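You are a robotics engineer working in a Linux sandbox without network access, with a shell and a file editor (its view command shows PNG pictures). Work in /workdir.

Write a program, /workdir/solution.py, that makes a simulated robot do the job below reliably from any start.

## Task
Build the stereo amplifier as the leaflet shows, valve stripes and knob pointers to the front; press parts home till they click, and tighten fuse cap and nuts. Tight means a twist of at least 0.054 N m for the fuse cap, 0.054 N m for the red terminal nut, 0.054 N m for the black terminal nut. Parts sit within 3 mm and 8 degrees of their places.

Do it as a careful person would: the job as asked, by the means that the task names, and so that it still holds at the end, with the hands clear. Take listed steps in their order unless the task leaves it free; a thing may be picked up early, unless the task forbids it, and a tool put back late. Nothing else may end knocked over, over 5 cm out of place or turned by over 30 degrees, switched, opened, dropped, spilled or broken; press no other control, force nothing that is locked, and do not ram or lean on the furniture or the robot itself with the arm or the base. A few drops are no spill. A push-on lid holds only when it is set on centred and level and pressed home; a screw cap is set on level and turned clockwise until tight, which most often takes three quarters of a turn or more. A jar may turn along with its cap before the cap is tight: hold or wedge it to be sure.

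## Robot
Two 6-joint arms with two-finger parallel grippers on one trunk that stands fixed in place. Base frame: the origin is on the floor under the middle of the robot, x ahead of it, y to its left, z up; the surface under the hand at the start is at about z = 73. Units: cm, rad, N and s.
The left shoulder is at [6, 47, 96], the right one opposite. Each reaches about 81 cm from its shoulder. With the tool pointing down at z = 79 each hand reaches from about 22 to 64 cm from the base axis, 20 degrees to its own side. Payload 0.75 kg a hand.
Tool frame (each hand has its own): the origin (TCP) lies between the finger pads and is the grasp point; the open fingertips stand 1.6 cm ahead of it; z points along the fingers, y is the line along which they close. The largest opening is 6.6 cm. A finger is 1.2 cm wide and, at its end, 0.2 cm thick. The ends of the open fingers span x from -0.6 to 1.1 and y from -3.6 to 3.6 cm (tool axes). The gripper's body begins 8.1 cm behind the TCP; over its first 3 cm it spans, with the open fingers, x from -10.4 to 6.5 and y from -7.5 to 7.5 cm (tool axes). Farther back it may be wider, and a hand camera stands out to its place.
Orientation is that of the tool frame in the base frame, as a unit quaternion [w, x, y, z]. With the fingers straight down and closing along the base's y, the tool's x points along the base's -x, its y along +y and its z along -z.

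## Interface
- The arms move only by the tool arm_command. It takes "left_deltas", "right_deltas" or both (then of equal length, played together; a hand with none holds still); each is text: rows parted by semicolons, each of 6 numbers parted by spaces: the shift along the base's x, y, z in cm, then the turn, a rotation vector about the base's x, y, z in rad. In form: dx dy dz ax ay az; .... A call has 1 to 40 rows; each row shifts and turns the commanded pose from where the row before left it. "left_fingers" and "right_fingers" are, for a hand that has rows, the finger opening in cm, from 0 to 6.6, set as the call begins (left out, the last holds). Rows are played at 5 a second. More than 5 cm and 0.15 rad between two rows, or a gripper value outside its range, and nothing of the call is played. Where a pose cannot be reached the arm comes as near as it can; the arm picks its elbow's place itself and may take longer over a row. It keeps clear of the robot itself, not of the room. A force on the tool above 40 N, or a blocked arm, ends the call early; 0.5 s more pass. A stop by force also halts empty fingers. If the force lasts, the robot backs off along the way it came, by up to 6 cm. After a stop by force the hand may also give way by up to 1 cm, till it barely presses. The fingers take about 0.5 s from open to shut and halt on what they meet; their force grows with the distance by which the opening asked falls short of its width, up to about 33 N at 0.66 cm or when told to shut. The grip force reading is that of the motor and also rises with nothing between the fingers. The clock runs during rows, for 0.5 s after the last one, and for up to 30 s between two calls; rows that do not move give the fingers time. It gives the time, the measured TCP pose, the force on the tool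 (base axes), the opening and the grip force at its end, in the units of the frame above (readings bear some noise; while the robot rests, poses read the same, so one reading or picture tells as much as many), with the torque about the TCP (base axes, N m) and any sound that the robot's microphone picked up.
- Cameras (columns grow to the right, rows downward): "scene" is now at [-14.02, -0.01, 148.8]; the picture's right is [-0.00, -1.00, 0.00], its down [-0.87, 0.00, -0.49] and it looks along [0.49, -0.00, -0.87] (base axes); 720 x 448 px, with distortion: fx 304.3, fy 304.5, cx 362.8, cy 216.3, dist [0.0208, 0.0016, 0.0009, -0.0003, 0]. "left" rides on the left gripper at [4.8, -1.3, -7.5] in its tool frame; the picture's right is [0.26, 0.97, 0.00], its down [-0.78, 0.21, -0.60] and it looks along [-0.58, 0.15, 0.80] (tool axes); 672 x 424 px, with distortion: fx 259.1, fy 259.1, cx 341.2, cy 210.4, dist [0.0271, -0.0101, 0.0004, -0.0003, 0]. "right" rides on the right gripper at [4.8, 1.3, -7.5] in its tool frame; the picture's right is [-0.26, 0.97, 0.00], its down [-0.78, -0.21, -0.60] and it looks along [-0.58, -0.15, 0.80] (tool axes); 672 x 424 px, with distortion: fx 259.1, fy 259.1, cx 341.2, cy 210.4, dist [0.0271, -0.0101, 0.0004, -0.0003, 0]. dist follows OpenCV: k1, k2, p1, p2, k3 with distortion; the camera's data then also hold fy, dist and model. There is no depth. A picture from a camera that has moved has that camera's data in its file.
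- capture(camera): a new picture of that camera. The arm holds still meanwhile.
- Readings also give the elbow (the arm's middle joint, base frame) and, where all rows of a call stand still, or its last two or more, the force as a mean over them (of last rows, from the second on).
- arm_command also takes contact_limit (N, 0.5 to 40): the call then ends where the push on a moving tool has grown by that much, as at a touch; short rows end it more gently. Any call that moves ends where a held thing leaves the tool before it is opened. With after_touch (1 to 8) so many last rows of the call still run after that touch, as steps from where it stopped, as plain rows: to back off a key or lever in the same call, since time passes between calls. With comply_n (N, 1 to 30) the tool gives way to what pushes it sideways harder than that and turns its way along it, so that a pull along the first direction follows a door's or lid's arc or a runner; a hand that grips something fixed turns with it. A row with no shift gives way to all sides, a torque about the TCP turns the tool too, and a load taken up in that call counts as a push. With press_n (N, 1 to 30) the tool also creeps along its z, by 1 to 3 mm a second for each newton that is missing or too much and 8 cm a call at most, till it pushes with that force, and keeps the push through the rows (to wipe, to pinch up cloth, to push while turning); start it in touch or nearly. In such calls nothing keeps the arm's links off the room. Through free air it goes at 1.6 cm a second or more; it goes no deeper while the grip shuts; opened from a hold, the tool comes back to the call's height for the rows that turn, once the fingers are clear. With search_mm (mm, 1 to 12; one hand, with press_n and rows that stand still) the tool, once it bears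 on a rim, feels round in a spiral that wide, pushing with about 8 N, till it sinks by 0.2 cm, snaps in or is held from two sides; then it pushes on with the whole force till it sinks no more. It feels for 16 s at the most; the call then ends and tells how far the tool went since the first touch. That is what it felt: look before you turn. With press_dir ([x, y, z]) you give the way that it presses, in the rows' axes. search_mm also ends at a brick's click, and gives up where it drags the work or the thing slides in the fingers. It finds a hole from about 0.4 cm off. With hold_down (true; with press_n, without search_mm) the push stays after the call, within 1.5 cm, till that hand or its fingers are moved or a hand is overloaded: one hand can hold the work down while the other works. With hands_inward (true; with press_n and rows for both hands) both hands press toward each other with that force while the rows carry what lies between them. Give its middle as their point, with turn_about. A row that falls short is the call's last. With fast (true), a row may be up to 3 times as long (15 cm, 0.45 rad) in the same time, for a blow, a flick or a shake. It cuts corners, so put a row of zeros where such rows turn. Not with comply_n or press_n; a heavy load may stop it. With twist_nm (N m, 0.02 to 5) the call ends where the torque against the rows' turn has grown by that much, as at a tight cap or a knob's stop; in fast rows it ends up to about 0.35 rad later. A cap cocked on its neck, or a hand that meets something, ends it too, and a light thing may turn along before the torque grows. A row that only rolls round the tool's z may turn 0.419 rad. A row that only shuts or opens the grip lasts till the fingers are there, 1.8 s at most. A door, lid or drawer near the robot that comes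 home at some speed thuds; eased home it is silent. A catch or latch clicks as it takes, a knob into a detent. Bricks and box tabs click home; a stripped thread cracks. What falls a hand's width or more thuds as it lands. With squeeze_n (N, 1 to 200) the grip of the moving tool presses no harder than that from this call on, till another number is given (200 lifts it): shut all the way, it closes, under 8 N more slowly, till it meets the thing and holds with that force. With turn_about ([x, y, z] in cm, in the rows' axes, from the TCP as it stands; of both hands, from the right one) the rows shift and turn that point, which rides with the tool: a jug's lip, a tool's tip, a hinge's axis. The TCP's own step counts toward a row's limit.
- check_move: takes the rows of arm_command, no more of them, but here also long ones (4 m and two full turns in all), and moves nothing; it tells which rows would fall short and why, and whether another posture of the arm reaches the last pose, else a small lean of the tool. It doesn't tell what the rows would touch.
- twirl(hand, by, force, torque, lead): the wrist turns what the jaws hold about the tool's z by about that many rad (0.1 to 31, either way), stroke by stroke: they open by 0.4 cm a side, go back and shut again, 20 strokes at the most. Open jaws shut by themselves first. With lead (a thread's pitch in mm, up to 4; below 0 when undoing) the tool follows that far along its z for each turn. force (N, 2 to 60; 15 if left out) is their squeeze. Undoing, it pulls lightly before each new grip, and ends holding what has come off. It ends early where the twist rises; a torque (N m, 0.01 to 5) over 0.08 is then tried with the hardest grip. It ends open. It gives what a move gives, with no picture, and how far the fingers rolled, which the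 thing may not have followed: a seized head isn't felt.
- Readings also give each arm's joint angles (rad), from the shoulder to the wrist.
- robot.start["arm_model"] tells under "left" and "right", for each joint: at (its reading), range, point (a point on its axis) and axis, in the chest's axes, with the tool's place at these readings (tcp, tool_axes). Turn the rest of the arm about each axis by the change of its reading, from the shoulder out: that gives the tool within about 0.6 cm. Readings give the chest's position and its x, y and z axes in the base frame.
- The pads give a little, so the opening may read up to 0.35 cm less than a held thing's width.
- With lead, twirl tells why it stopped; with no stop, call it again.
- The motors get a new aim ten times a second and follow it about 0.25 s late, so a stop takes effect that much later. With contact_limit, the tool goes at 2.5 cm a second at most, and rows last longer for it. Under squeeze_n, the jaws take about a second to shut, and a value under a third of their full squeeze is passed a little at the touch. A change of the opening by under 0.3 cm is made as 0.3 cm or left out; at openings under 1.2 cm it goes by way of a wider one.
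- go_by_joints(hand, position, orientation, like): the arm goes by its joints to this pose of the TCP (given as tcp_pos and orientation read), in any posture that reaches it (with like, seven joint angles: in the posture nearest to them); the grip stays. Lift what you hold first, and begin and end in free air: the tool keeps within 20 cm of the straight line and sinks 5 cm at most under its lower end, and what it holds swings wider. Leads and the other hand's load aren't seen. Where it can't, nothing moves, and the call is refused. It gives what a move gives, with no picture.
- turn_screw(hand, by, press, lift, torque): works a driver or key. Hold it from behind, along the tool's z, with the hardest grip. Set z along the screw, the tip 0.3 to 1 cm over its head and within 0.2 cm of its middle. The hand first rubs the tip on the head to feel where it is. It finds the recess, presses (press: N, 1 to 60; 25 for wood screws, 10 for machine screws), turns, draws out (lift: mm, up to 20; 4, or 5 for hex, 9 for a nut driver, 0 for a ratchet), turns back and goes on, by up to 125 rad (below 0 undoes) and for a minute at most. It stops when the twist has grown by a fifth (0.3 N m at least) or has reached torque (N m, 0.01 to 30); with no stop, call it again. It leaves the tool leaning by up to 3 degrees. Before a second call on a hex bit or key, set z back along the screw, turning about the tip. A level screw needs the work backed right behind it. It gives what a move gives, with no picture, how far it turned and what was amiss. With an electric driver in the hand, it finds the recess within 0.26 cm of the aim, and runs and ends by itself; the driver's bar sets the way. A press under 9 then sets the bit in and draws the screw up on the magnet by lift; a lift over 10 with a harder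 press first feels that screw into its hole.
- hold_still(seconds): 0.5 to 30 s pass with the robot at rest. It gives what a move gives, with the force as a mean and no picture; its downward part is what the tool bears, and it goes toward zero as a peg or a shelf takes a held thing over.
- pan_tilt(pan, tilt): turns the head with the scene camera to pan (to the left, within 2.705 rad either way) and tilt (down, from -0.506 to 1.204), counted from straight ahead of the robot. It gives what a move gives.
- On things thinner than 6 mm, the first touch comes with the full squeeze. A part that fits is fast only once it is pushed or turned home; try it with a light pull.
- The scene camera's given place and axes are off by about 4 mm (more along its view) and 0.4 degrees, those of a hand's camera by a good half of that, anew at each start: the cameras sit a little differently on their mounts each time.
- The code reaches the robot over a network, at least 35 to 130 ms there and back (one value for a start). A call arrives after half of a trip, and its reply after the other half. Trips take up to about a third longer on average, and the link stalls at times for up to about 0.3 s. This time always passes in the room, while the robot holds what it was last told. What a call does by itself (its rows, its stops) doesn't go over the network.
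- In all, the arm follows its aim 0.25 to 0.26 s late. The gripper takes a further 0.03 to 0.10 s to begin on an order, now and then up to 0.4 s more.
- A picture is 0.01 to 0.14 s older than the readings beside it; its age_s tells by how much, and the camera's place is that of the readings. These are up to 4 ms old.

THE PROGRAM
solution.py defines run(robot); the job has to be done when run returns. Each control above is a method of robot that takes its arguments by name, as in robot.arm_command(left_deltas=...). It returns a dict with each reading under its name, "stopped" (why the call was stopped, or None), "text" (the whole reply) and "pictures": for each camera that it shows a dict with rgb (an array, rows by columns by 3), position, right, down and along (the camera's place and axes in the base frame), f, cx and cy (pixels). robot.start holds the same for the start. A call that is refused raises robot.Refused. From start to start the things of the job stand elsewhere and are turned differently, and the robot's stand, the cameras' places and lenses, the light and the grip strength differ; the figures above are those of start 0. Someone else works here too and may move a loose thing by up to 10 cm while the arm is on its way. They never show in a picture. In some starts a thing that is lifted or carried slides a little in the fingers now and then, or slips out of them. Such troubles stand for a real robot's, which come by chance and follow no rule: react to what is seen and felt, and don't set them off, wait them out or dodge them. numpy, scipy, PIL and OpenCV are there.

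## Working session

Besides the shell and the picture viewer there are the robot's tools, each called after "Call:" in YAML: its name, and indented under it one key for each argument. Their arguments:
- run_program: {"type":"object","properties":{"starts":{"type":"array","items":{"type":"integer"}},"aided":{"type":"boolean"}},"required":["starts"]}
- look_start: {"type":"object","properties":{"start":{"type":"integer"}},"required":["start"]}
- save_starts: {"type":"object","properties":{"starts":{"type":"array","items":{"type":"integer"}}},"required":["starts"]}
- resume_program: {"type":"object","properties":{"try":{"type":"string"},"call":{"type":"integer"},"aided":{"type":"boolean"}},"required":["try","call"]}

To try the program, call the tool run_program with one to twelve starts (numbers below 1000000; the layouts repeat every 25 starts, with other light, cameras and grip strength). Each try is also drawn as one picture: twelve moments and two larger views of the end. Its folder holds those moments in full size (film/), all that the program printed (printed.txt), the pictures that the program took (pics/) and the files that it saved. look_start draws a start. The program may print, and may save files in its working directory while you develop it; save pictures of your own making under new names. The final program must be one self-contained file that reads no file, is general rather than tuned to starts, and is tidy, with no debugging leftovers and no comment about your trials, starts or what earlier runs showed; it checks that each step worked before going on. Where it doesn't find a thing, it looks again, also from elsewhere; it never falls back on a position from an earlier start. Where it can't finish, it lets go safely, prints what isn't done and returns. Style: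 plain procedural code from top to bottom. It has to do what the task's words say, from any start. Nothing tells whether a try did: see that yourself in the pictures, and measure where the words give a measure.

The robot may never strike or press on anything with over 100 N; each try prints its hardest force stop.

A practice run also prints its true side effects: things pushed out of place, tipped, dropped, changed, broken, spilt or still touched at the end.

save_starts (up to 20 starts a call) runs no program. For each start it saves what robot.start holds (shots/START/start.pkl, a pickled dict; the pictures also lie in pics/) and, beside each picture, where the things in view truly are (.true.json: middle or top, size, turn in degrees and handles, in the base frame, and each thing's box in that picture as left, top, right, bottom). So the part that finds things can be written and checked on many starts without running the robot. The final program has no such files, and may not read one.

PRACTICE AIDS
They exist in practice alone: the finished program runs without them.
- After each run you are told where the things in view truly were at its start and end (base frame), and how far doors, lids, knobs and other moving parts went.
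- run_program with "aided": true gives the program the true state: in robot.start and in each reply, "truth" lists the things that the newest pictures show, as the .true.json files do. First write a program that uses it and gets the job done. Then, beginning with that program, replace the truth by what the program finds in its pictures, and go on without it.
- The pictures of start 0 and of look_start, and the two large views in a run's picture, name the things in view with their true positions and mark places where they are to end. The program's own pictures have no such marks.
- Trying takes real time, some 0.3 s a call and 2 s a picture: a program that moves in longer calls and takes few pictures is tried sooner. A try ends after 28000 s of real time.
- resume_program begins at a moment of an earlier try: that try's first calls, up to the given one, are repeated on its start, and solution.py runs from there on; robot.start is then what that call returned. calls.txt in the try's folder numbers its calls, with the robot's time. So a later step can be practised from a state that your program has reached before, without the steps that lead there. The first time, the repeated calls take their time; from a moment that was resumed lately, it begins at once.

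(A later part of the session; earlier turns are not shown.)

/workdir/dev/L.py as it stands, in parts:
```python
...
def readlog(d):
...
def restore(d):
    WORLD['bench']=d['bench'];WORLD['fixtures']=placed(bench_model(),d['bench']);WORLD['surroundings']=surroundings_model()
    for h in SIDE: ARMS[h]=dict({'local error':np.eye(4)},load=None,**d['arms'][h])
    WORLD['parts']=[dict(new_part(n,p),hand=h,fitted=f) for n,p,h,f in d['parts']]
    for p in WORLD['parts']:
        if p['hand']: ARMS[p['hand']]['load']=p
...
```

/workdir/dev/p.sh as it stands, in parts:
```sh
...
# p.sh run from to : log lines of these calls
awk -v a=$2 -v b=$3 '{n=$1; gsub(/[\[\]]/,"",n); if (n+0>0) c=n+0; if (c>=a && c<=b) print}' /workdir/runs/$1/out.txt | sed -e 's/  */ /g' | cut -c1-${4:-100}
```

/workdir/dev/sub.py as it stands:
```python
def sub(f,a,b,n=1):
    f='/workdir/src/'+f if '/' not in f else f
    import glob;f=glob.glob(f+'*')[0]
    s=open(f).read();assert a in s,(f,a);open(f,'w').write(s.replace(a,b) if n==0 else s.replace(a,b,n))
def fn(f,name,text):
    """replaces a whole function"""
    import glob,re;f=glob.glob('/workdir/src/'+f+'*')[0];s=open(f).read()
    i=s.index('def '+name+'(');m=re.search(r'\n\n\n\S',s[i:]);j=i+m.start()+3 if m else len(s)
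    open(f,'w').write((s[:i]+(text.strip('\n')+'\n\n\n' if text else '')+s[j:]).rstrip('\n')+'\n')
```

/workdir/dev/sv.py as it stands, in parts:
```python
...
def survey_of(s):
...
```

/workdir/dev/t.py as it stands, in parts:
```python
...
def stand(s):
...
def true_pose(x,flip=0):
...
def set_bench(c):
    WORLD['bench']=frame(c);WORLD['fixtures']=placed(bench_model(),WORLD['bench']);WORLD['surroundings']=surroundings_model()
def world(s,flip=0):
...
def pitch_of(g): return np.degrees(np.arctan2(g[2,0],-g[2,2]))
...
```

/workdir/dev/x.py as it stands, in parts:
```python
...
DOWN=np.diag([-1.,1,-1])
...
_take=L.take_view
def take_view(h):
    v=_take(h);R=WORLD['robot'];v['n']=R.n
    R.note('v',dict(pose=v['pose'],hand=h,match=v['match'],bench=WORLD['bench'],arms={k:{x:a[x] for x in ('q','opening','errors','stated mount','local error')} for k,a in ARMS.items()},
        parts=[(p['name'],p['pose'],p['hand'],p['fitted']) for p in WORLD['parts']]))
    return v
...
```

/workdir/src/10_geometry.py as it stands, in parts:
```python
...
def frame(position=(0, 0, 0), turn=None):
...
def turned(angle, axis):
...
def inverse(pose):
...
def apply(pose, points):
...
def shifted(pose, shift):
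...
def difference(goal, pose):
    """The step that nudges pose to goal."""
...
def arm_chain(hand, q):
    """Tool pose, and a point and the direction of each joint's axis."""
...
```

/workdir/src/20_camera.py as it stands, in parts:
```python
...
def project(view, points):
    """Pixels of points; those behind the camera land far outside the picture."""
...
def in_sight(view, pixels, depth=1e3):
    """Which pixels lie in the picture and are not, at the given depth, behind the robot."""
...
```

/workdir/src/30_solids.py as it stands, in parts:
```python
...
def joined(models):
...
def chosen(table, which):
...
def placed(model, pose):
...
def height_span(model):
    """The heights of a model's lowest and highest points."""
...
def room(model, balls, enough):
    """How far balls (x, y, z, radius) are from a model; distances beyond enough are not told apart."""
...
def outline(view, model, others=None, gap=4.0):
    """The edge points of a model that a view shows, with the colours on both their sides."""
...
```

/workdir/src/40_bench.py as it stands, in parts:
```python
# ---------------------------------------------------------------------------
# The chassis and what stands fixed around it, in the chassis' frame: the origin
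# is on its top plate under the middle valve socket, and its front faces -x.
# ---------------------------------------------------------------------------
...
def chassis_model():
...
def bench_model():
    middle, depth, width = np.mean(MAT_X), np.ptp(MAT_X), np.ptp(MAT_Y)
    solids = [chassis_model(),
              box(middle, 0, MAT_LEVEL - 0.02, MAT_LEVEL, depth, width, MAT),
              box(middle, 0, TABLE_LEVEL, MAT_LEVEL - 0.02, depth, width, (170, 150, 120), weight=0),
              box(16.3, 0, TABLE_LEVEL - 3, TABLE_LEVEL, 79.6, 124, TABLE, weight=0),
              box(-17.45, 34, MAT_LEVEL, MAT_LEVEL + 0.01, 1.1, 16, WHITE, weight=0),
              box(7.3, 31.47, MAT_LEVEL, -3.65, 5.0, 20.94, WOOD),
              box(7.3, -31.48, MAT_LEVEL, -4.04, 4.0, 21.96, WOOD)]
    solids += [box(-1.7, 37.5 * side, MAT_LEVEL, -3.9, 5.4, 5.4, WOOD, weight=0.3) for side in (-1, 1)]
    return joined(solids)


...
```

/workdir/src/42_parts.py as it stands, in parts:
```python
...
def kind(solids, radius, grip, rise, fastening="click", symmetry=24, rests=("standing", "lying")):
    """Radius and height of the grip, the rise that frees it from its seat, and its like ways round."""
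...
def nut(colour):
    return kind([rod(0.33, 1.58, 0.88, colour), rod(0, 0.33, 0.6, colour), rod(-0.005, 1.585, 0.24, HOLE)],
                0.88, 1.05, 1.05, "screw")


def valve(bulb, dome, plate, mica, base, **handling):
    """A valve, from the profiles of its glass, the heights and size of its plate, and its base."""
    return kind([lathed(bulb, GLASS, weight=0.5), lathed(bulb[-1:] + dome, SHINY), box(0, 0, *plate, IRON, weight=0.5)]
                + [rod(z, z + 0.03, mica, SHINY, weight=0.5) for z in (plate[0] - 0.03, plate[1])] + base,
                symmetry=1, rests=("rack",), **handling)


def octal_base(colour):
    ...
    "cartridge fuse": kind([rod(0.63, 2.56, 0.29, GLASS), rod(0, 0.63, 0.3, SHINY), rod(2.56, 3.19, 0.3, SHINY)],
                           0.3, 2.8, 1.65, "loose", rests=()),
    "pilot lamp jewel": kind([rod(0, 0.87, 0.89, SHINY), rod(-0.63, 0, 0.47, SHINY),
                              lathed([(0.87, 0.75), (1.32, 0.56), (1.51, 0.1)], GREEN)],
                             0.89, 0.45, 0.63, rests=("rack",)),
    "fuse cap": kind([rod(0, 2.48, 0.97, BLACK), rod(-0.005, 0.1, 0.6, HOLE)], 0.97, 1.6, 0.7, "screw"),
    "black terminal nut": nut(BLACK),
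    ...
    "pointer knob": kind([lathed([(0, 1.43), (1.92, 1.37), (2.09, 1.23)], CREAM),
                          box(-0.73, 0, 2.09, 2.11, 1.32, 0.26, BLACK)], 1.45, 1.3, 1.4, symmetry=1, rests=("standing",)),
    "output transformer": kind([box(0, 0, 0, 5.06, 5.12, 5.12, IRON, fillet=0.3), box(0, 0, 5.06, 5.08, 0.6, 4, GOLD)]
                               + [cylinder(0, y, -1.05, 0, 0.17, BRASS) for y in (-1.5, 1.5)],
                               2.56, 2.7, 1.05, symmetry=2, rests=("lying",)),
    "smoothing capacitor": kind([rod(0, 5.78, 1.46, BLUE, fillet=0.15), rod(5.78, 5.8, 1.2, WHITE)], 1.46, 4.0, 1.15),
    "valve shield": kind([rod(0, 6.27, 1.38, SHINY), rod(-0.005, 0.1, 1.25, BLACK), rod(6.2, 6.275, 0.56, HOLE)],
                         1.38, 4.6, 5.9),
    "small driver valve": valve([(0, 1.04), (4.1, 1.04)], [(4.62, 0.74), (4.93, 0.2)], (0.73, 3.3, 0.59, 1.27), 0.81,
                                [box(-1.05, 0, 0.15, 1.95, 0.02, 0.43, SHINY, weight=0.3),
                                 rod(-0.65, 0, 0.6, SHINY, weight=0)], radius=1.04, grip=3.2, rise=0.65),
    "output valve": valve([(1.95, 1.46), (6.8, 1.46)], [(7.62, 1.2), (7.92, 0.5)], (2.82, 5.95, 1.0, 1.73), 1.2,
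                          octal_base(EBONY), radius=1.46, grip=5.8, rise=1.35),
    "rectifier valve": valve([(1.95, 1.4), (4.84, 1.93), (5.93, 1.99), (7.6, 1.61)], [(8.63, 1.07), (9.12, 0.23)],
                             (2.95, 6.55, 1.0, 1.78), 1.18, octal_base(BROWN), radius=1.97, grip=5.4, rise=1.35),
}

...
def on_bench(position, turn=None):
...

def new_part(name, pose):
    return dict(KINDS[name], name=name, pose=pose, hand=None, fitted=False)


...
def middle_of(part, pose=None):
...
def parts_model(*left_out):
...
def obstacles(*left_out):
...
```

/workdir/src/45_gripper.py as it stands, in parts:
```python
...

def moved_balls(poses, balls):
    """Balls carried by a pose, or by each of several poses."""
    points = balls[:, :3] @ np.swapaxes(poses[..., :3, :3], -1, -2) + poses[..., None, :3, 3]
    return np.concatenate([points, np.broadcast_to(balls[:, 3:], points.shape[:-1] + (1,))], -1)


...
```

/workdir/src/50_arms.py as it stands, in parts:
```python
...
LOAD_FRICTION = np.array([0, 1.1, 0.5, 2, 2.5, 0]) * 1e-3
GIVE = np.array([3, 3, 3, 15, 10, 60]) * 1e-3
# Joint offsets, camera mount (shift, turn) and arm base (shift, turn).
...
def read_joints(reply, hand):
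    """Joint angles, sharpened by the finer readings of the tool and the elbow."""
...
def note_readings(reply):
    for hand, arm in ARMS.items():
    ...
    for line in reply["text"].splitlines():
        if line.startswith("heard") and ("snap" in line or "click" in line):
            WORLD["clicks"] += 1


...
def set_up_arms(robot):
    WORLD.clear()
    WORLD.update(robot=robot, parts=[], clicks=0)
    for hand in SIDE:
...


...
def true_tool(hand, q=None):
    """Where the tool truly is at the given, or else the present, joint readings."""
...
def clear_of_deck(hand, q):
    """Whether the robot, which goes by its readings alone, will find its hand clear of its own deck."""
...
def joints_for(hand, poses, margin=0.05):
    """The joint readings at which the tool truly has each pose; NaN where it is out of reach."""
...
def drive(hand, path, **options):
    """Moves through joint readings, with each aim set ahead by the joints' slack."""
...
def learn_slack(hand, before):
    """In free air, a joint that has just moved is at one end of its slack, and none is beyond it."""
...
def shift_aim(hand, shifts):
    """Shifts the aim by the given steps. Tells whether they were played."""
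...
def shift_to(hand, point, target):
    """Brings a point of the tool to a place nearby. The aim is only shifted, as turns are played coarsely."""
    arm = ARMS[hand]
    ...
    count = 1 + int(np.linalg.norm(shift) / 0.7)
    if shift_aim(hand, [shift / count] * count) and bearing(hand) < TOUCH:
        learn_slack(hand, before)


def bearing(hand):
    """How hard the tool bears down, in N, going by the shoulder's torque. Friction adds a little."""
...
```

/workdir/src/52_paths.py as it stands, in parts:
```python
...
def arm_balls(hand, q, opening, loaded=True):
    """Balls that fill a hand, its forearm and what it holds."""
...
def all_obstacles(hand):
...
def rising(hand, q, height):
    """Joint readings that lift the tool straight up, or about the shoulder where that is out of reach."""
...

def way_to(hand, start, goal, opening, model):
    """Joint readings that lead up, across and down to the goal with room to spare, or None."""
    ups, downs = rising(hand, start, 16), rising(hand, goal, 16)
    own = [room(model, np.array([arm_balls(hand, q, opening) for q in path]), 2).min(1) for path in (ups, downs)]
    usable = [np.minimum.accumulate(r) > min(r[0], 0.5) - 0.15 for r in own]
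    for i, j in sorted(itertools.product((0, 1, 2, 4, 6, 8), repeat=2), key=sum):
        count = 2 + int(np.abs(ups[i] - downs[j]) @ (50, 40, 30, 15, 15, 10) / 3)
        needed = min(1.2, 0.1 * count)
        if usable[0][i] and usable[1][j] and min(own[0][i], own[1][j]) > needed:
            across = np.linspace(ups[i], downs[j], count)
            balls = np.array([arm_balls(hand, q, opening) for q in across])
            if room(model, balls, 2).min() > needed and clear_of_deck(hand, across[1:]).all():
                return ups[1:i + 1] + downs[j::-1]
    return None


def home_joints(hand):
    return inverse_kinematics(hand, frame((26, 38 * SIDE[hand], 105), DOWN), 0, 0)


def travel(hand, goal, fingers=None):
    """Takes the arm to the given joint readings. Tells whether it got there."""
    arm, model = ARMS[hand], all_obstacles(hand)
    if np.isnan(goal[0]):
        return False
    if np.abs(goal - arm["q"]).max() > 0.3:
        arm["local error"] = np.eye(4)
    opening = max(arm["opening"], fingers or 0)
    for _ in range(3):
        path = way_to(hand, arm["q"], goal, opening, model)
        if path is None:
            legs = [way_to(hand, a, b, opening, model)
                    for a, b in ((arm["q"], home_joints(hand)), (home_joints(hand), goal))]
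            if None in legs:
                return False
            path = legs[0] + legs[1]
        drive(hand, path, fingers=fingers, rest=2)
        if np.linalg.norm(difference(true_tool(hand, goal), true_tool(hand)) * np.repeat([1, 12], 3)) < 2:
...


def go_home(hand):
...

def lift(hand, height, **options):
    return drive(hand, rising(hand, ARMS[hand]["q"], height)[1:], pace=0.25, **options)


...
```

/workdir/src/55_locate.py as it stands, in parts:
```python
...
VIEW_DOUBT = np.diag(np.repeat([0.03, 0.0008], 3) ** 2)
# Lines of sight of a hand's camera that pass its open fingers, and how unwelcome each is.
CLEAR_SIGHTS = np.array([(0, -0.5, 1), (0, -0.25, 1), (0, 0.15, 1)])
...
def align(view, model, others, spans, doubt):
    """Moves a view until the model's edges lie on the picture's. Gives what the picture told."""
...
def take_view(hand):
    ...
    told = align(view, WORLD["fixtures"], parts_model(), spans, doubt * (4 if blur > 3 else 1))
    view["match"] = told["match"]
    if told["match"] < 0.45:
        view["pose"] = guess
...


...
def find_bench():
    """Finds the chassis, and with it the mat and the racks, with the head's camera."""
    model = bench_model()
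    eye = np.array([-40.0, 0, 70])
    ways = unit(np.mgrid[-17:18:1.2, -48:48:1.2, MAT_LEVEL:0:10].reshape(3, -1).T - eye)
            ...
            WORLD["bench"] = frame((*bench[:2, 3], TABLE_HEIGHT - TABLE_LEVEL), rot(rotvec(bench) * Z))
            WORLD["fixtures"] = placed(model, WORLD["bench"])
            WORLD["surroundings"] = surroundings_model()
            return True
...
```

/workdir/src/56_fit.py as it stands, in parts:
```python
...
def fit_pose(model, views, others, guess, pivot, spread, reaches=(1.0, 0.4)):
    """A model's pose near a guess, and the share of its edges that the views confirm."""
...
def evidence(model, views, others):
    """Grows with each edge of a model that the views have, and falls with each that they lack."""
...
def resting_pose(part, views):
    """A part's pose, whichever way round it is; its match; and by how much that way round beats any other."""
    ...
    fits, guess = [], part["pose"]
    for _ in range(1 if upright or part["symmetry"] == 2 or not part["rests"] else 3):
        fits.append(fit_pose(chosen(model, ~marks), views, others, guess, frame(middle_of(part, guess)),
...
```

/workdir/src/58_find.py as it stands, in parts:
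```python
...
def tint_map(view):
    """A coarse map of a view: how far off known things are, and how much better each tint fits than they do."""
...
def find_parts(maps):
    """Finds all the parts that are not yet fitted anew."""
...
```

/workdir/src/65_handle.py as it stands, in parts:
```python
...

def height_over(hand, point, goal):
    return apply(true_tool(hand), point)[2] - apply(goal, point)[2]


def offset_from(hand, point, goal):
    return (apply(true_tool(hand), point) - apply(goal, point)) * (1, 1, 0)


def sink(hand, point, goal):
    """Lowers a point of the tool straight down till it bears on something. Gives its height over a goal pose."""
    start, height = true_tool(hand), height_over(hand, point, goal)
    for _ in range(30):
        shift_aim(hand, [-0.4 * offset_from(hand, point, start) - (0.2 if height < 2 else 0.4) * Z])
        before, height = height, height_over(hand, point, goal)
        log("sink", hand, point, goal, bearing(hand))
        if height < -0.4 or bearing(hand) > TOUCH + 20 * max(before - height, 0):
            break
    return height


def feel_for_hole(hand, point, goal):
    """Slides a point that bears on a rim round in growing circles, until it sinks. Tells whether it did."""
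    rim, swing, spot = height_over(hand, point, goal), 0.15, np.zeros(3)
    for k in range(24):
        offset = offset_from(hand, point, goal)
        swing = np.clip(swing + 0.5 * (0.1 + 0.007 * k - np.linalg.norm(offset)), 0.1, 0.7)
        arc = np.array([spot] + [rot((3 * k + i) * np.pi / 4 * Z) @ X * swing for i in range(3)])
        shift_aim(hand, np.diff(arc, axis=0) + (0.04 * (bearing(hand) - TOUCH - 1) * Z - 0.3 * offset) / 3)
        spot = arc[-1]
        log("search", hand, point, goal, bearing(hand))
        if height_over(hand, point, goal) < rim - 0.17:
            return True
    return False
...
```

```bash
cd /workdir
for s in 1 3 6 7; do echo "## $s"; grep -E "^==|stroke|screw|twist|crack" runs/016_start$s/out.txt | sed -e 's/  */ /g' | cut -c1-120 | grep -A12 screw | grep -v "^==" | head -14; done; echo; grep -E "stroke|screw" runs/014_start12/out.txt | sed -e 's/  */ /g' | cut -c1-130 | head -24
```

```text
## 1
## 3
 301 screw left 0.00 20
 screwed False
## 6
 268 screw left 0.00 20
 screwed False
## 7

 173 screw right -25.00 5
 182 stroke [-0.03 -0.07 0.02] [-0.08 0.00 -0.43] 1.95 [-8.40 -12.10 -1.20]
 189 stroke [-0.07 -0.03 0.00] [-0.04 0.00 -0.08] 1.93 [-7.10 -11.50 2.20]
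 196 stroke [-0.04 -0.02 0.01] [-0.03 0.01 -0.03] 1.91 [-7.70 -10.70 0.40]
 203 stroke [-0.04 -0.05 -0.01] [-0.04 0.02 -0.08] 1.89 [-7.50 -10.80 0.80]
 210 stroke [0.02 -0.01 0.08] [-0.02 0.01 0.03] 1.89 [-6.60 -9.50 1.10]
 217 stroke [-0.12 -0.05 0.05] [-0.10 -0.02 0.01] 1.89 [-8.50 -11.10 0.90]
 224 stroke [-0.04 -0.02 -0.01] [-0.01 0.00 -0.03] 1.89 [-5.90 -7.70 0.70]
 231 stroke [-0.08 -0.06 -0.08] [-0.13 0.00 -0.08] 1.89 [-7.00 -10.20 0.10]
 238 stroke [-0.06 -0.09 0.02] [-0.13 -0.03 -0.07] 1.89 [-6.90 -9.60 -0.10]
 244 stroke [-0.04 0.17] [-0.12 -0.07 -0.02] 1.91 [-6.90 -9.40 -0.30]
 screwed True
 321 screw left 0.00 12
 335 stroke [0.04 0.05 0.00 0.02 -0.04 0.05] [0.01 -0.07 -0.19] 1.64 [12.10 -7.90 -2.80]
 346 stroke [0.07 -0.00 0.04 0.04 0.01 0.03] [0.05 0.00 -0.02] 1.64 [12.80 -9.50 -0.40]
 357 stroke [0.02 0.04 -0.00 0.06 0.03 0.04] [0.04 0.05 0.11] 1.64 [12.00 -8.30 2.10]
 367 stroke [0.00 0.00 0.01 0.03 0.07 0.02] [0.03 -0.08 0.09] 1.64 [14.50 -9.90 -0.30]
 378 stroke [0.02 0.00 0.10 0.02 0.01 0.03] [0.02 0.06 0.08] 1.64 [13.80 -9.50 0.70]
 390 stroke [-0.02 0.02 0.03 0.06 0.01 0.03] [0.01 0.11 0.06] 1.64 [13.80 -9.30 0.90]
 401 stroke [0.04 0.02 0.05 0.03 0.07 0.02] [0.03 -0.01 0.24] 1.64 [11.60 -8.20 0.10]
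 screwed False
 486 screw left 0.00 12
 498 stroke [0.02 0.02 0.01 -0.03 0.00 0.01] [0.06 0.04 -0.10] 1.64 [13.60 -9.10 -1.70]
 512 stroke [0.02 0.10 0.03 0.02 -0.03 0.05] [0.10 0.08 0.13] 1.64 [11.80 -8.30 0.10]
```

```bash
cd /workdir/dev && python3 cl.py 016_start3 299 306 left | cut -c1-170; python3 cl.py 016_start6 267 272 left | cut -c1-170; sed -n '/^def inverse_kinematics/,$p' ../src/10_geometry.py; grep -h "\[[0-9]*\] \[" ../runs/019_*/out.txt | sed -e 's/.*\] \[//' -e 's/[0-9.]\+/N/g' | cut -c1-220 | sort | uniq -c | sort -rn | head -20
```

```text
299 arm l 3 [0. 0. 0. 0. 0. 0.] {'left_fingers': 2.8600000000000003} [36.6, 24.86, 82.4] F [-3.  3.  2.] T [0.0, 0.07, 0.02] 2.81 
300 arm l 5 [-0.01 -0.55  3.22 -0.02 -0.    0.  ]  [36.39, 24.55, 84.16] F [-0.  1. -5.] T [-0.05, -0.18, -0.06] 2.81 
302 arm l 4 [ 2.74  1.69 -1.75 -0.04 -0.14 -0.02] {'left_fingers': 6.6} [39.17, 25.84, 82.82] F [ 4. -3. -2.] T [-0.02, 0.1, 0.08] 6.6 
304 arm l 10 [-14.24  12.05  20.61   0.03   0.2    0.08]  [25.73, 37.59, 104.33] F [ 6. -3.  2.] T [-0.06, -0.21, 0.03] 6.6 
305 arm r 24 [-11.55 -55.02  14.57  -1.32   0.7   -1.2 ]  [25.72, 37.59, 104.33] F [ 6. -3.  2.] T [-0.03, -0.19, 0.02] 6.6 
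267 arm l 4 [ 0.28 -0.23  3.01 -0.02 -0.02 -0.  ]  [38.01, 24.64, 85.25] F [-0.  1. -5.] T [-0.12, -0.17, -0.03] 2.82 
269 arm l 8 [ 0.32  2.12 -3.31  0.21  0.3   0.52] {'left_fingers': 6.6} [38.78, 26.31, 83.64] F [ 1. -2.  2.] T [0.11, 0.19, -0.02] 6.6 
271 arm l 10 [-12.9   11.59  22.37  -0.2   -0.11  -0.61]  [26.38, 37.62, 105.62] F [ 6. -4.  3.] T [-0.08, -0.25, 0.01] 6.6 
272 arm r 25 [ -3.05 -59.1   16.25   0.2    1.17  -1.24]  [26.38, 37.62, 105.62] F [ 5. -4.  2.] T [-0.08, -0.23, 0.03] 6.6 
def inverse_kinematics(hand, poses, offsets, margin):
    """For each pose, the joint angles less their offsets; NaN where they are not well inside their ranges."""
    side, upper = SIDE[hand], math.hypot(*UPPER_ARM)
    x, y, z = np.moveaxis(poses[..., :3, 3] - WRIST_TO_TCP * poses[..., :3, 2] - shoulder(hand), -1, 0)
    out, heading = np.hypot(x, y), np.arctan2(y, x)
    reach = np.hypot(out, z)
    lift = np.arctan2(z, out) + np.arccos(
        np.clip((upper ** 2 + reach ** 2 - FOREARM ** 2) / (2 * upper * reach), -1, 1))
    dip = np.arctan2(upper * np.sin(lift) - z, out - upper * np.cos(lift))
    lean = math.atan2(UPPER_ARM[2], UPPER_ARM[0]) - lift
    a, b, c = np.moveaxis(poses[..., :3, :3] @ FLANGE_TO_TOOL.T, (-2, -1), (0, 1))
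    a, b = np.cos(heading) * a + np.sin(heading) * b, np.cos(heading) * b - np.sin(heading) * a
    a, c = np.cos(dip) * a - np.sin(dip) * c, np.cos(dip) * c + np.sin(dip) * a
    q = np.stack([-side * heading, lean, dip - lean + np.pi / 2, -side * np.arctan2(b[0], -c[0]),
                  np.arccos(np.clip(a[0], -1, 1)), -side * np.arctan2(a[1], a[2])], -1) - offsets
    fine = np.all((q > JOINT_LOW + margin) & (q < JOINT_HIGH - margin), -1) & (reach > 19) & (out > 14)
    return np.where(fine[..., None], q, np.nan)
     86 N]
     21 'heard: snap']
      7 'the right tool went since the first touch: [-N, -N, -N]']
      7 'the left tool went since the first touch: [N, -N, -N]']
      5 'the left tool went since the first touch: [-N, N, -N]', 'stopped in row N (left hand): it sank and bears again, or is held from two sides; the commanded pose is now the measured one']
      4 'the left tool went since the first touch: [N, -N, -N]', 'stopped in row N (left hand): it sank and bears again, or is held from two sides; the commanded pose is now the measured one']
      4 'the left tool went since the first touch: [-N, -N, -N]', 'stopped in row N (left hand): it sank and bears again, or is held from two sides; the commanded pose is now the measured one']
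      3 'stopped in row N (left hand): the force on the tool passed its limit at N N (the readings are from after the stop); the commanded pose is now the measured one']
      2 'the right tool went since the first touch: [N, N, -N]']
      2 'the right tool went since the first touch: [-N, N, -N]', 'stopped in row N (right hand): it sank and bears again, or is held from two sides; the commanded pose is now the measured one']
      2 'the left tool went since the first touch: [N, N, -N]', 'stopped in row N (left hand): it sank and bears again, or is held from two sides; the commanded pose is now the measured one']
      2 'the left tool went since the first touch: [N, -N, -N]', 'heard: snap', 'stopped in row N (left hand): it sank and bears again, or is held from two sides; the commanded pose is now the measured one']
      2 'the left tool went since the first touch: [-N, N, -N]']
      2 'heard: pop']
      1 'the right tool went since the first touch: [N, N, -N]', 'stopped in row N (right hand): it sank and bears again, or is held from two sides; the commanded pose is now the measured one']
      1 'the right tool went since the first touch: [-N, N, -N]']
      1 'the left tool went since the first touch: [N, N, -N]']
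      1 'the left tool went since the first touch: [N, N, -N]', 'heard: snap', 'stopped in row N (left hand): it sank and bears again, or is held from two sides; the commanded pose is now the measured one']
      1 'the left tool went since the first touch: [N, -N, N]']
      1 'the left tool went since the first touch: [-N, N, N]']
```

```bash
cd /workdir/dev && python3 - <<'E'
from L import *
D=[]
for run in sorted(glob.glob('/workdir/runs/01[469]_*')):
    prev=None;d=[];seq=None
    for n,name,k,r in readlog(run.split('/')[-1]):
        if 'left_tcp_pos' not in r: continue
        ok=prev is not None and name=='arm_command' and len(k)==1 and not r['stopped'] and 'heard' not in r['text']
        if ok:
            h=list(k)[0].split('_')[0];rows=np.array([[float(v) for v in x.split()] for x in k[h+'_deltas'].split(';')]);ok=prev[h+'_force'][2]>9 and r[h+'_force'][2]>9 and rows[:,2].sum()<-.1
        if ok:
            q0,q1=read_joints(prev,h),read_joints(r,h);T,P,A=arm_chain(h,q1)
            dl=rows.sum(0)@np.linalg.inv(np.c_[np.cross(A,T[:3,3]-P),A])-(q1-q0)
            dF=np.array(r[h+'_force'])-prev[h+'_force'];dT=np.array(r[h+'_torque'])-prev[h+'_torque']
            x=np.r_[dl,(np.cross(A,P[3]-P)@dF/100)[:3],(A@dT)[3:],np.cross(A,P[3]-P)@dF/100+A@dT,dF[2]];seq=x if seq is None else seq+x
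        elif seq is not None:
            if seq[-1]>6: d.append(seq)
            seq=None
        prev=r
    if len(d)>2:
        d=np.array(d);D.append(d);print(run[-11:],len(d),np.array([-(d[:,j]@d[:,12+j])/(d[:,12+j]@d[:,12+j])*1e3 for j in (1,2,3,4)]),end=';')
d=np.vstack(D);print()
for o in (6,12):
    g=np.array([-(d[:,j]@d[:,o+j])/(d[:,o+j]@d[:,o+j]) for j in range(6)]);print(len(d),o,g*1e3,'sd',np.sqrt((d[:,:6]**2).mean(0))*1e3,'res',(d[:,:6]+g*d[:,o:o+6]).std(0)*1e3)
E
```

```text
014_start12 5 [  5.488   4.829 -16.315  18.619];014_start19 6 [  4.729   4.728 -27.079  27.623];/014_start5 8 [ 6.08   5.297 58.002 19.542];/016_start8 3 [ 5.034  6.363 62.833 48.108];019_start11 3 [ 6.043  9.362 96.446 23.52 ];019_start14 3 [  4.064   3.079  72.275 -11.49 ];019_start18 4 [ 4.321  4.679 20.234 27.93 ];
32 6 [ 1.404  5.225  5.567 41.881 22.243 29.222] sd [ 2.87  31.023 22.061 12.29  11.439  6.802] res [ 2.377  8.856 10.056 10.436  7.209  6.313]
32 12 [ 1.505  5.095  5.511 41.881 22.243 29.222] sd [ 2.87  31.023 22.061 12.29  11.439  6.802] res [ 2.346  8.096  8.963 10.436  7.209  6.313]
```

```bash
cd /workdir/dev && cp -r ../src /workdir/dev/src_c5 && python3 - <<'E'
from sub import *
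import re
# ---- bench and chassis apart
sub('40_','''# The chassis and what stands fixed around it, in the chassis' frame: the origin
# is on its top plate under the middle valve socket, and its front faces -x.''','''# The chassis and what stands fixed around it. The origin is on the chassis' top
# plate under the middle valve socket, and its front faces -x.''')
sub('40_','''    solids = [chassis_model(),
              box(middle, 0, MAT_LEVEL - 0.02''','''    solids = [box(middle, 0, MAT_LEVEL - 0.02''')
sub('55_','''    model = bench_model()
''','''    model = joined([chassis_model(), bench_model()])
''')
sub('55_','''            WORLD["fixtures"] = placed(model, WORLD["bench"])
''','''            place_chassis(WORLD["bench"])
''')
sub('42_','def new_part(','''def on_chassis(position):
    return WORLD["chassis"] @ frame(position)


def place_chassis(pose):
    """Notes where the chassis stands; what is fitted goes along with it."""
    for part in WORLD["parts"]:
        if part["fitted"]:
            part["pose"] = pose @ inverse(WORLD["chassis"]) @ part["pose"]
    WORLD["chassis"] = pose
    WORLD["fixtures"] = joined([placed(chassis_model(), pose), placed(bench_model(), WORLD["bench"])])


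def new_part(''')
sub('55_','def take_view(','''def follow_chassis(view):
    """Moves the chassis to where a view clearly shows it, if it has slid. Tells whether it has."""
    old, model = WORLD["chassis"], chassis_model()
    others = joined([placed(bench_model(), WORLD["bench"]), parts_model()])
    edges = outline(view, placed(model, old), others)
    near = np.linalg.norm(edges["point"] - view["pose"][:3, 3], axis=1) < 25
    if edges["weight"][near].sum() < 60:
        return False
    pivot = frame(np.average(edges["point"], 0, edges["weight"]))
    new, match = fit_pose(model, [view], others, old, pivot, SLIDE_SPREAD, (1.0,))
    if match < 0.5 or np.linalg.norm(difference(new @ inverse(old) @ pivot, pivot) / SLIDE_SPREAD) < 0.3:
        return False
    before, after = (evidence(placed(model, pose), [view], others) for pose in (old, new))
    log("chassis", difference(new, old), match, before, after)
    if after > 1.5 * max(before, 0) + 10:
        place_chassis(new)
    return WORLD["chassis"] is new


def take_view(''')
sub('55_','''    view["match"] = told["match"]
''','''    if blur < 6 and WORLD["parts"] and follow_chassis(view):
        view["pose"] = guess
        follow_chassis(view)
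        told = align(view, WORLD["fixtures"], parts_model(), spans, doubt)
    view["match"] = told["match"]
''')
sub('55_','''# Lines of sight''','''SLIDE_SPREAD = np.array([0.35, 0.35, 1e-4, 1e-6, 1e-6, 0.02])
# Lines of sight''')
# ---- parts
fn('42_','kind','''def kind(solids, radius, grips, rise, proud, fastening="click", symmetry=24):
    """Its radius and the heights to grip it at, the best first; how high over its seat it meets the rim,
    and how high it stands there before it is fastened; and its number of like ways round."""
    model = joined(solids)
    foot, top = height_span(model)
    return {"model": model, "radius": radius, "grips": grips, "rise": rise, "proud": proud, "fastening": fastening,
            "symmetry": symmetry, "foot": foot, "top": top}
''')
sub('42_','0.88, 1.05, 1.05, "screw")','0.88, (1.05,), 1.05, 0.6, "screw")')
sub('42_','symmetry=1, rests=("rack",), **handling','symmetry=1, **handling')
sub('42_','0.3, 2.8, 1.65, "loose", rests=())','0.3, (2.75,), 1.65, 0.4, "loose")')
sub('42_','0.89, 0.45, 0.63, rests=("rack",))','0.89, (0.5,), 0.63, 0.2)')
sub('42_','0.97, 1.6, 0.7, "screw"','0.97, (1.6, 1.0, 2.0), 0.7, 0.35, "screw"')
sub('42_','1.45, 1.3, 1.4, symmetry=1, rests=("standing",))','1.43, (1.3,), 1.4, 0.2, symmetry=1)')
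sub('42_','2.56, 2.7, 1.05, symmetry=2, rests=("lying",))','2.56, (2.7, 3.8, 1.5), 1.05, 0.27, symmetry=2)')
sub('42_','1.2, WHITE)], 1.46, 4.0, 1.15)','1.2, WHITE)],\n                                1.46, (4.0, 2.8, 4.9, 1.4), 1.15, 0.1)')
sub('42_','1.38, 4.6, 5.9)','1.38, (4.4, 3.1, 5.4, 1.5), 5.9, 0.2)')
sub('42_','''weight=0)], radius=1.04, grip=3.2, rise=0.65)''','''weight=0)],
                                radius=1.04, grips=(1.4, 2.4, 3.5), rise=0.65, proud=0.33)''')
sub('42_','grip=5.8, rise=1.35','grips=(4.6, 6.0), rise=1.35, proud=0.2')
sub('42_','octal_base(BROWN), radius=1.97, grip=5.4, rise=1.35','octal_base(BROWN),\n                             radius=1.97, grips=(5.4,), rise=1.35, proud=0.2')
sub('56_','part["symmetry"] == 2 or not part["rests"]','part["symmetry"] == 2 or part["fastening"] == "loose"')
# ---- arms
sub('50_','[3, 3, 3, 15, 10, 60]','[4.5, 4.5, 5, 18, 18, 30]')
sub('50_','''        if line.startswith("heard") and ("snap" in line or "click" in line):
            WORLD["clicks"] += 1''','''        if line.startswith("heard"):
            WORLD["clicks"] += line.count("snap") + line.count("click") - line.count("pop")''')
sub('50_','''    if shift_aim(hand, [shift / count] * count) and bearing(hand) < TOUCH:
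        learn_slack(hand, before)
''','''    played = shift_aim(hand, [shift / count] * count)
    if played and -TOUCH - 2.5 < bearing(hand) < TOUCH:
        learn_slack(hand, before)
    return played
''')
# ---- paths
fn('52_','way_to','''def way_to(hand, start, goal, opening, model):
    """Joint readings that lead up, across and down to the goal with as much room as its ends allow, or None."""
    ups, downs = rising(hand, start, 16), rising(hand, goal, 16)
    own = [room(model, np.array([arm_balls(hand, q, opening) for q in path]), 2) for path in (ups, downs)]
    usable = [np.minimum.accumulate(r.min(1)) > min(r[0].min(), 0.5) - 0.15 for r in own]
    most = np.min([r[some].max(0) for r, some in zip(own, usable)], 0) - 0.15
    for i, j in sorted(itertools.product((0, 1, 2, 4, 6, 8), repeat=2), key=sum):
        count = 2 + int(np.abs(ups[i] - downs[j]) @ (50, 40, 30, 15, 15, 10) / 3)
        needed = most.clip(-0.6, min(1.2, 0.1 * count))
        if usable[0][i] and usable[1][j] and np.all(np.minimum(own[0][i], own[1][j]) > needed):
            across = np.linspace(ups[i], downs[j], count)
            balls = np.array([arm_balls(hand, q, opening) for q in across])
            if np.all(room(model, balls, 2) > needed) and clear_of_deck(hand, across[1:]).all():
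                return ups[1:i + 1] + downs[j::-1]
    return None


def any_way_to(hand, goal, opening):
    """A way to the goal, if need be by a place of retreat from either end; or None."""
    start, model = ARMS[hand]["q"], all_obstacles(hand)
    path = way_to(hand, start, goal, opening, model)
    retreats = [home_joints(hand)]
    for tool in (true_tool(hand), true_tool(hand, goal)):
        retreats += [joints_for(hand, shifted(tool, 6 * way + Z)) for way in (-tool[:3, 2], X, -X, Y, -Y)]
    for q in retreats:
        if not path and np.isfinite(q[0]) and room(model, arm_balls(hand, q, opening), 2).min() > 1:
            first = way_to(hand, start, q, opening, model)
            second = first and way_to(hand, q, goal, opening, model)
            path = second and first + second
    return path
''')
fn('52_','travel','''def travel(hand, goal, fingers=None):
    """Takes the arm to the given joint readings. Tells whether it got there."""
    arm = ARMS[hand]
    if np.isnan(goal[0]):
        return False
    if np.abs(goal - arm["q"]).max() > 0.3:
        arm["local error"] = np.eye(4)
    for _ in range(3):
        path = any_way_to(hand, goal, max(arm["opening"], fingers or 0))
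        if not path:
            return False
        if drive(hand, path, fingers=fingers, rest=2)["stopped"]:
            lift(hand, 3.0)
        if np.linalg.norm(difference(true_tool(hand, goal), true_tool(hand)) * np.repeat([1, 12], 3)) < 2:
            return True
    return False
''')
sub('52_','def lift(','''def make_way(hand):
    """Gets the other arm out of a hand's way."""
    return go_home(OTHER[hand]) or (go_home(hand) and go_home(OTHER[hand]))


def lift(''')
fn('52_','lower','''def height_over(hand, point, goal):
    return apply(true_tool(hand), point)[2] - apply(goal, point)[2]


def offset_from(hand, point, goal):
    return (apply(true_tool(hand), point) - apply(goal, point)) * (1, 1, 0)


def lower(hand, point, goal):
    """Lowers a point of the tool to its place in a goal pose, correcting sideways on the way down."""
    for _ in range(22):
        height = height_over(hand, point, goal)
        if height < 0.08 or bearing(hand) > TOUCH + 2:
            break
        centred = np.linalg.norm(offset_from(hand, point, goal)) < min(0.06 + 0.2 * height, 0.2)
        step = np.clip(0.45 * height, 0.2, 0.8) if centred else 0.05
        if not shift_to(hand, point, apply(goal, point) + max(height - step, 0) * Z):
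            break


def draw_up(hand, point, height, pull=18):
    """Raises a point of the tool straight up, pulling no harder than given. Tells whether it came free."""
    start = true_tool(hand)
    for k in range(30):
        risen = height_over(hand, point, start)
        if risen > height or bearing(hand) < -pull:
            return risen > height
        step = 0.3 + 0.6 * max(risen, 0) * (np.linalg.norm(offset_from(hand, point, start)) < 0.25)
        if not shift_to(hand, point, apply(start, point) + max(risen + step, 0.2 * k) * Z):
            return not lift(hand, height - risen + 0.3)["stopped"]
    return False
''')
E
cat > ../src/60_plan.py <<'E'
# ---------------------------------------------------------------------------
# Choosing grasps. A part that no hand can take straight to its seat is set down
# on the way, turned or within the other hand's reach, and taken anew.
# ---------------------------------------------------------------------------

PITCHES = np.radians([0, 180] + [side * angle for side in (1, -1)
                                 for angle in (15, 25, 35, 45, 53, 60, 68, 90, 115, 127, 135, 150)])
# Gaps between an open finger and the part, and how unwelcome each is.
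FINGER_GAPS = ((0.55, 0.0), (0.3, 1.0))
TRANSFER_COST = 3.0


def pinch_point(part):
    """The point of the tool at which it pinches a part."""
    return FINGERTIP - Z * min(0.1 + 0.3 * part["radius"], 0.7)


def grasp_table(rows, point):
    """From rows of height, turn, width and cost: the tool's poses in a part's frame, by row and spin."""
    tools = [[frame(height * Z, rot(spin * Z) @ turn @ DOWN) for spin in SPINS] for height, turn, _, _ in rows]
    return {"tool": np.array(tools) @ frame(-point),
            "width": np.array([row[2] for row in rows]), "cost": np.array([row[3] for row in rows])}


def grasps(part):
    """The ways to take a part: by its sides, or for want of room by its ends."""
    rows = [(height, rot(pitch * Y), 2 * part["radius"], 0.8 * rank)
            for rank, height in enumerate(part["grips"]) for pitch in PITCHES]
    length = part["top"] - part["foot"]
    if part["symmetry"] == 2:
        shallow = [(height, turn, width, cost + 1.5) for height, turn, width, cost in rows]
        return joined([grasp_table(rows, pinch_point(part)), grasp_table(shallow, FINGERTIP + 0.9 * Z)])
    if length < WIDE_OPEN - 0.7:
        rows += [(part["top"] - length / 2, rot(side * np.pi / 2 * X), length, 4.0) for side in (-1, 1)]
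    return grasp_table(rows, pinch_point(part))


def posture_cost(q):
    cost = 2.0 * np.exp(-np.minimum(q - JOINT_LOW, JOINT_HIGH - q) / 0.22).sum(-1)
    return np.nan_to_num(cost + 0.03 * np.abs(q[..., 5]) + 0.1 * np.abs(q[..., 3]), nan=np.inf)


def hand_room(model, tools, openings):
    balls = SHUT_HAND + np.minimum(openings, WIDE_OPEN)[:, None, None] * HAND_SPREAD
    return room(model, moved_balls(tools, balls), 1.0).min(-1, initial=1.0)


def grasp_costs(part, pose, table, model, rise=2.0, roll=0.05, gaps=FINGER_GAPS):
    """For each hand and grasp, how awkward it is; infinite if it is out of reach or the hand has no room."""
    tools = pose @ table["tool"]
    costs = np.full((2,) + tools.shape[:2], np.inf, np.float32)
    worth = (np.abs(tools[..., 2, 1]) < roll) & (tools[..., 2, 2] < -0.3) & np.isfinite(table["cost"])[:, None]
    if part["symmetry"] == 2:
        worth &= np.arange(len(SPINS)) % 6 == 0
    for k, hand in enumerate(SIDE):
        low, high = (joints_for(hand, frame(z * Z) @ tools[worth], 0.1) for z in (0, rise))
        costs[k][worth] = (posture_cost(low) + posture_cost(high)) / 2
    worth &= np.isfinite(costs).any(0)
    tools, rows = tools[worth], np.nonzero(worth)[0]
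    crowding = np.inf
    for gap, extra in gaps:
        spare = hand_room(model, tools, table["width"][rows] + 2 * gap)
        crowding = np.minimum(crowding, np.where(spare > -0.05, extra + 3 * np.exp(-spare.clip(-0.1) / 0.2), np.inf))
    costs[:, worth] += crowding + table["cost"][rows] + 1.5 * (1 + tools[:, 2, 2]) + 8 * tools[:, 2, 1] ** 2
    return costs


def free_spots(part, model):
    """Well spread places on the mat, in the bench's frame, where there is room for a part."""
    edge = 1.5 + part["top"] / 2
    spots = np.mgrid[MAT_X[0] + edge:4, MAT_Y[0] + edge:MAT_Y[1] - edge].reshape(2, -1).T
    points = apply(WORLD["bench"], np.column_stack([spots, np.full(len(spots), MAT_LEVEL + 0.8)]))
    spare = room(model, np.column_stack([points, np.full(len(points), part["radius"])]), 6)
    spare -= 0.005 * np.abs(points[:, 1])
    found = []
    while spare.max() > 0.8 and len(found) < 16:
        found.append(spots[np.argmax(spare)])
        spare[np.linalg.norm(spots - found[-1], axis=1) < 5.5] = 0
    return found


def resting_places(part, model, lying):
    """Free places to stand a part in, or to lay it down in, and whether each is a rack's hole."""
    model = chosen(model, model["centre"][:, 2] > TABLE_HEIGHT + 1.05)
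    if lying:
        places = [on_bench((x, y, MAT_LEVEL + part["radius"]), rot(yaw * Z) @ rot(np.pi / 2 * Y))
                  @ frame(-part["top"] / 2 * Z) for x, y in free_spots(part, model) for yaw in SPINS[::2]]
        body = np.array([(0, side * part["radius"], z, 0.5) for side in (-1, 0, 1)
                         for z in np.linspace(part["foot"], part["top"], 5)])
        return [pose for pose in places if room(model, moved_balls(pose, body), 1).min() > 0]
    holes = [on_bench(hole) for name, hole in RACK_HOLES if name == part["name"]]
    if holes or part["foot"] < -0.1:
        return [pose for pose in holes if room(parts_model(part), np.r_[pose[:3, 3] + Z, 1][None], 1) > 0]
    return [on_bench((x, y, MAT_LEVEL)) for x, y in free_spots(part, model)]


def ways_round(costs, count):
    """For each grasp, its least cost over so many equal turns of the part about its axis."""
    return np.tile(costs.reshape(*costs.shape[:2], count, -1).min(2), count)


def plan_transfer(part, seat, model, whim=0.0):
    """The first move on the best way to a seat: its hand, its grasp and where it puts the part; or None.
    Without a seat, the part is just moved aside. Some whim varies the choice after a failure."""
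    table = grasps(part)
    here = grasp_costs(part, part["pose"], table, model, roll=0.55)
    if np.isinf(here.min()):
        return None
    here += WORLD["dice"].uniform(0, whim, here.shape[:2])[..., None]
    options, onward, best = [], np.zeros_like(here), np.inf
    if seat is not None:
        at_seat = grasp_costs(part, seat, table, model, part["rise"] + 1.5)
        options, onward = [(seat, at_seat, part["symmetry"])], ways_round(at_seat, part["symmetry"])
        best = (here + onward).min()
    usual = (table["cost"] == 0) | (here.min((0, 2)) < here.min() + 0.7)
    at_rest = dict(table, cost=np.where(usual, table["cost"], np.inf))
    count, rests, relays = 4 if part["symmetry"] == 2 else 24, [], []
    for lying in (False, True):
        if best < here.min() + (1 + lying) * TRANSFER_COST + 0.5 - 2 * lying * (part["symmetry"] == 2):
            break
        rests += [(pose, grasp_costs(part, pose, at_rest, model, gaps=FINGER_GAPS[:1]) + 0.5 * lying + TRANSFER_COST)
                  for pose in resting_places(part, model if seat is not None else obstacles(), lying)]
        for _ in range(2):
            relays = [(pose, costs + (ways_round(costs, count) + onward).min() - TRANSFER_COST, count)
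                      for pose, costs in rests]
            for _, costs, _ in relays:
                onward = np.minimum(onward, ways_round(costs, count))
        best = min([(here + ways_round(costs, n)).min() for _, costs, n in options + relays], default=np.inf)
    if np.isinf(best):
        return None
    place, costs, count = min(options + relays, key=lambda option: (here + ways_round(*option[1:])).min())
    k, row, spin = np.unravel_index(np.argmin(here + ways_round(costs, count)), here.shape)
    turns = np.arange(0, len(SPINS), len(SPINS) // count)
    turn = turns[np.argmin(costs[k, row, (spin + turns) % len(SPINS)])]
    return {"hand": list(SIDE)[k], "grasp": table["tool"][row, spin], "width": table["width"][row],
            "place": place @ turned(SPINS[turn], Z), "last": place is seat, "cost": best}
E
python3 - <<'E'
from sub import *
fn('45_','moved_balls','''def moved_balls(poses, balls):
    """Balls carried by a pose, or by each of several poses."""
    points = balls[..., :3] @ np.swapaxes(poses[..., :3, :3], -1, -2) + poses[..., None, :3, 3]
    return np.concatenate([points, np.broadcast_to(balls[..., 3:], points.shape[:-1] + (1,))], -1)
''')
sub('50_','parts=[], clicks=0)','parts=[], clicks=0, dice=np.random.default_rng(0))')
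sub('60_',', or to lay it down in, and whether each is a rack\'s hole.',', or to lay it down in.')
sub('/workdir/dev/L.py',"WORLD['fixtures']=placed(bench_model(),d['bench']);","WORLD['parts']=[];WORLD['dice']=np.random.default_rng(0);place_chassis(d.get('chassis',d['bench']));")
sub('/workdir/dev/t.py',"WORLD['fixtures']=placed(bench_model(),WORLD['bench']);","place_chassis(WORLD['bench']);")
sub('/workdir/dev/x.py',"bench=WORLD['bench'],","bench=WORLD['bench'],chassis=WORLD['chassis'],")
E
cat > pw.py <<'E'
"""caches part poses for the planner test: found where right, else the truth"""
import os;os.environ['OMP_NUM_THREADS']='1';os.environ['OPENBLAS_NUM_THREADS']='1'
import L
from sv import *
L.log=lambda *a:0
for s in map(int,sys.argv[1:]):
    d=survey_of(s);V=[v for v in d['views']+d['calib'] if v['match']>.45];find_parts([tint_map(v) for v in V]);out=[(p['name'],p['pose']) for p in WORLD['parts'] if 'jewel' in p['name']]
    for x in d['truth']:
        if 'jewel' in x['name']: continue
        T=new_part(x['name'],WORLD['bench']@shifted(true_pose(x),-stand(s)));c=[p for p in WORLD['parts'] if p['name']==x['name'] and np.linalg.norm(middle_of(p)-middle_of(T))<2 and (p['symmetry']==2 or abs(abs(p['pose'][2,2])-abs(T['pose'][2,2]))<.3)]
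        p=c[0] if c else T;m=middle_of(p)
        if x['tilt'] in (0,180) and p['symmetry']!=2: p=T
        elif c: p['pose']=resting_pose(p,sorted([v for v in V if in_sight(v,project(v,m))],key=lambda v:np.linalg.norm(v['pose'][:3,3]-m))[:5])[0]
        out.append((p['name'],p['pose']))
    pickle.dump((d['views'][-1]['state'],out),open(f'cache/pw{s}.pkl','wb'))
E
cat > pt.py <<'E'
"""the planner on the cached layouts"""
import os;os.environ['OMP_NUM_THREADS']='1';os.environ['OPENBLAS_NUM_THREADS']='1'
from t import *
def short(n): return {'output valve':'outv','rectifier valve':'rect','small driver valve':'smallv','red terminal nut':'red','black terminal nut':'black'}.get(n,n.split()[-1][:5])
def load(s):
    st,P=pickle.load(open(f'cache/pw{s}.pkl','rb'));restore(st);WORLD['parts']=[new_part(*p) for p in P]
    for h in SIDE: ARMS[h]['local error']=np.eye(4)
if __name__=='__main__':
  for s in map(int,sys.argv[1:]):
    load(s);o=[];t=time.time();n=0
    for name,seat in STEPS:
        c=[(plan_transfer(p,on_bench(seat),obstacles(p)),p) for p in sorted(WORLD['parts'],key=lambda p:np.linalg.norm(middle_of(p)-on_bench(seat)[:3,3])) if p['name']==name and not p['fitted']][:1 if 'transf' in name else 2]
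        if not c: continue
        pl,p=min(c,key=lambda a:a[0]['cost'] if a[0] else 1e9);cost=pl['cost'] if pl else 99;w=short(name)+(':%.0f'%cost if pl else ':NONE%s%s'%(apply(inverse(WORLD['bench']),middle_of(p))[:2].round(),'(alone ok)' if plan_transfer(p,on_bench(seat),obstacles(*[q for q in WORLD['parts'] if not q['fitted']])) else ''))
        for i in range(5):
            if not pl: break
            n+=1;w+=' %s%s'%(pl['hand'][0].upper(),'%.0f'%pitch_of(pl['grasp']) if pl['width']==2*p['radius'] else 'end');p['pose']=pl['place']
            if pl['last']: break
            pl=plan_transfer(p,on_bench(seat),obstacles(p))
            if not pl: w+=' LOST';cost=99
        p.update(pose=on_bench(seat),fitted=True)
        if cost>11: o.append(w)
    print(s,stand(s)[0].round(),'%.0fs'%(time.time()-t),n,' | '.join(o),flush=True)
E
(python3 pw.py $(seq 0 9) & python3 pw.py $(seq 10 19); wait); (timeout 380 python3 pt.py 0 1 2 3 4 & timeout 380 python3 pt.py 5 7 9 11 12; wait)
```

```text
5 38.0 10s 22 
0 38.0 18s 25 smallv:16 Rend R-53 R-15 | shiel:13 R90 R-53
7 53.0 12s 19 capac:NONE[-1. 24.] | capac:13 L-45
9 48.0 8s 22 smallv:16 Rend R-45 R15
1 53.0 13s 19 capac:NONE[-14.  18.]
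11 53.0 14s 19 black:15 R135 L68 | capac:12 R-45 | capac:NONE[-13.  19.] | shiel:13 R-90 R-53
2 48.0 14s 23 
3 38.0 13s 24 capac:11 L-90 L53 L15
12 53.0 16s 20 capac:NONE[-2. 22.]
4 48.0 13s 24 black:14 R135 R-68 | capac:11 R90 R25
```

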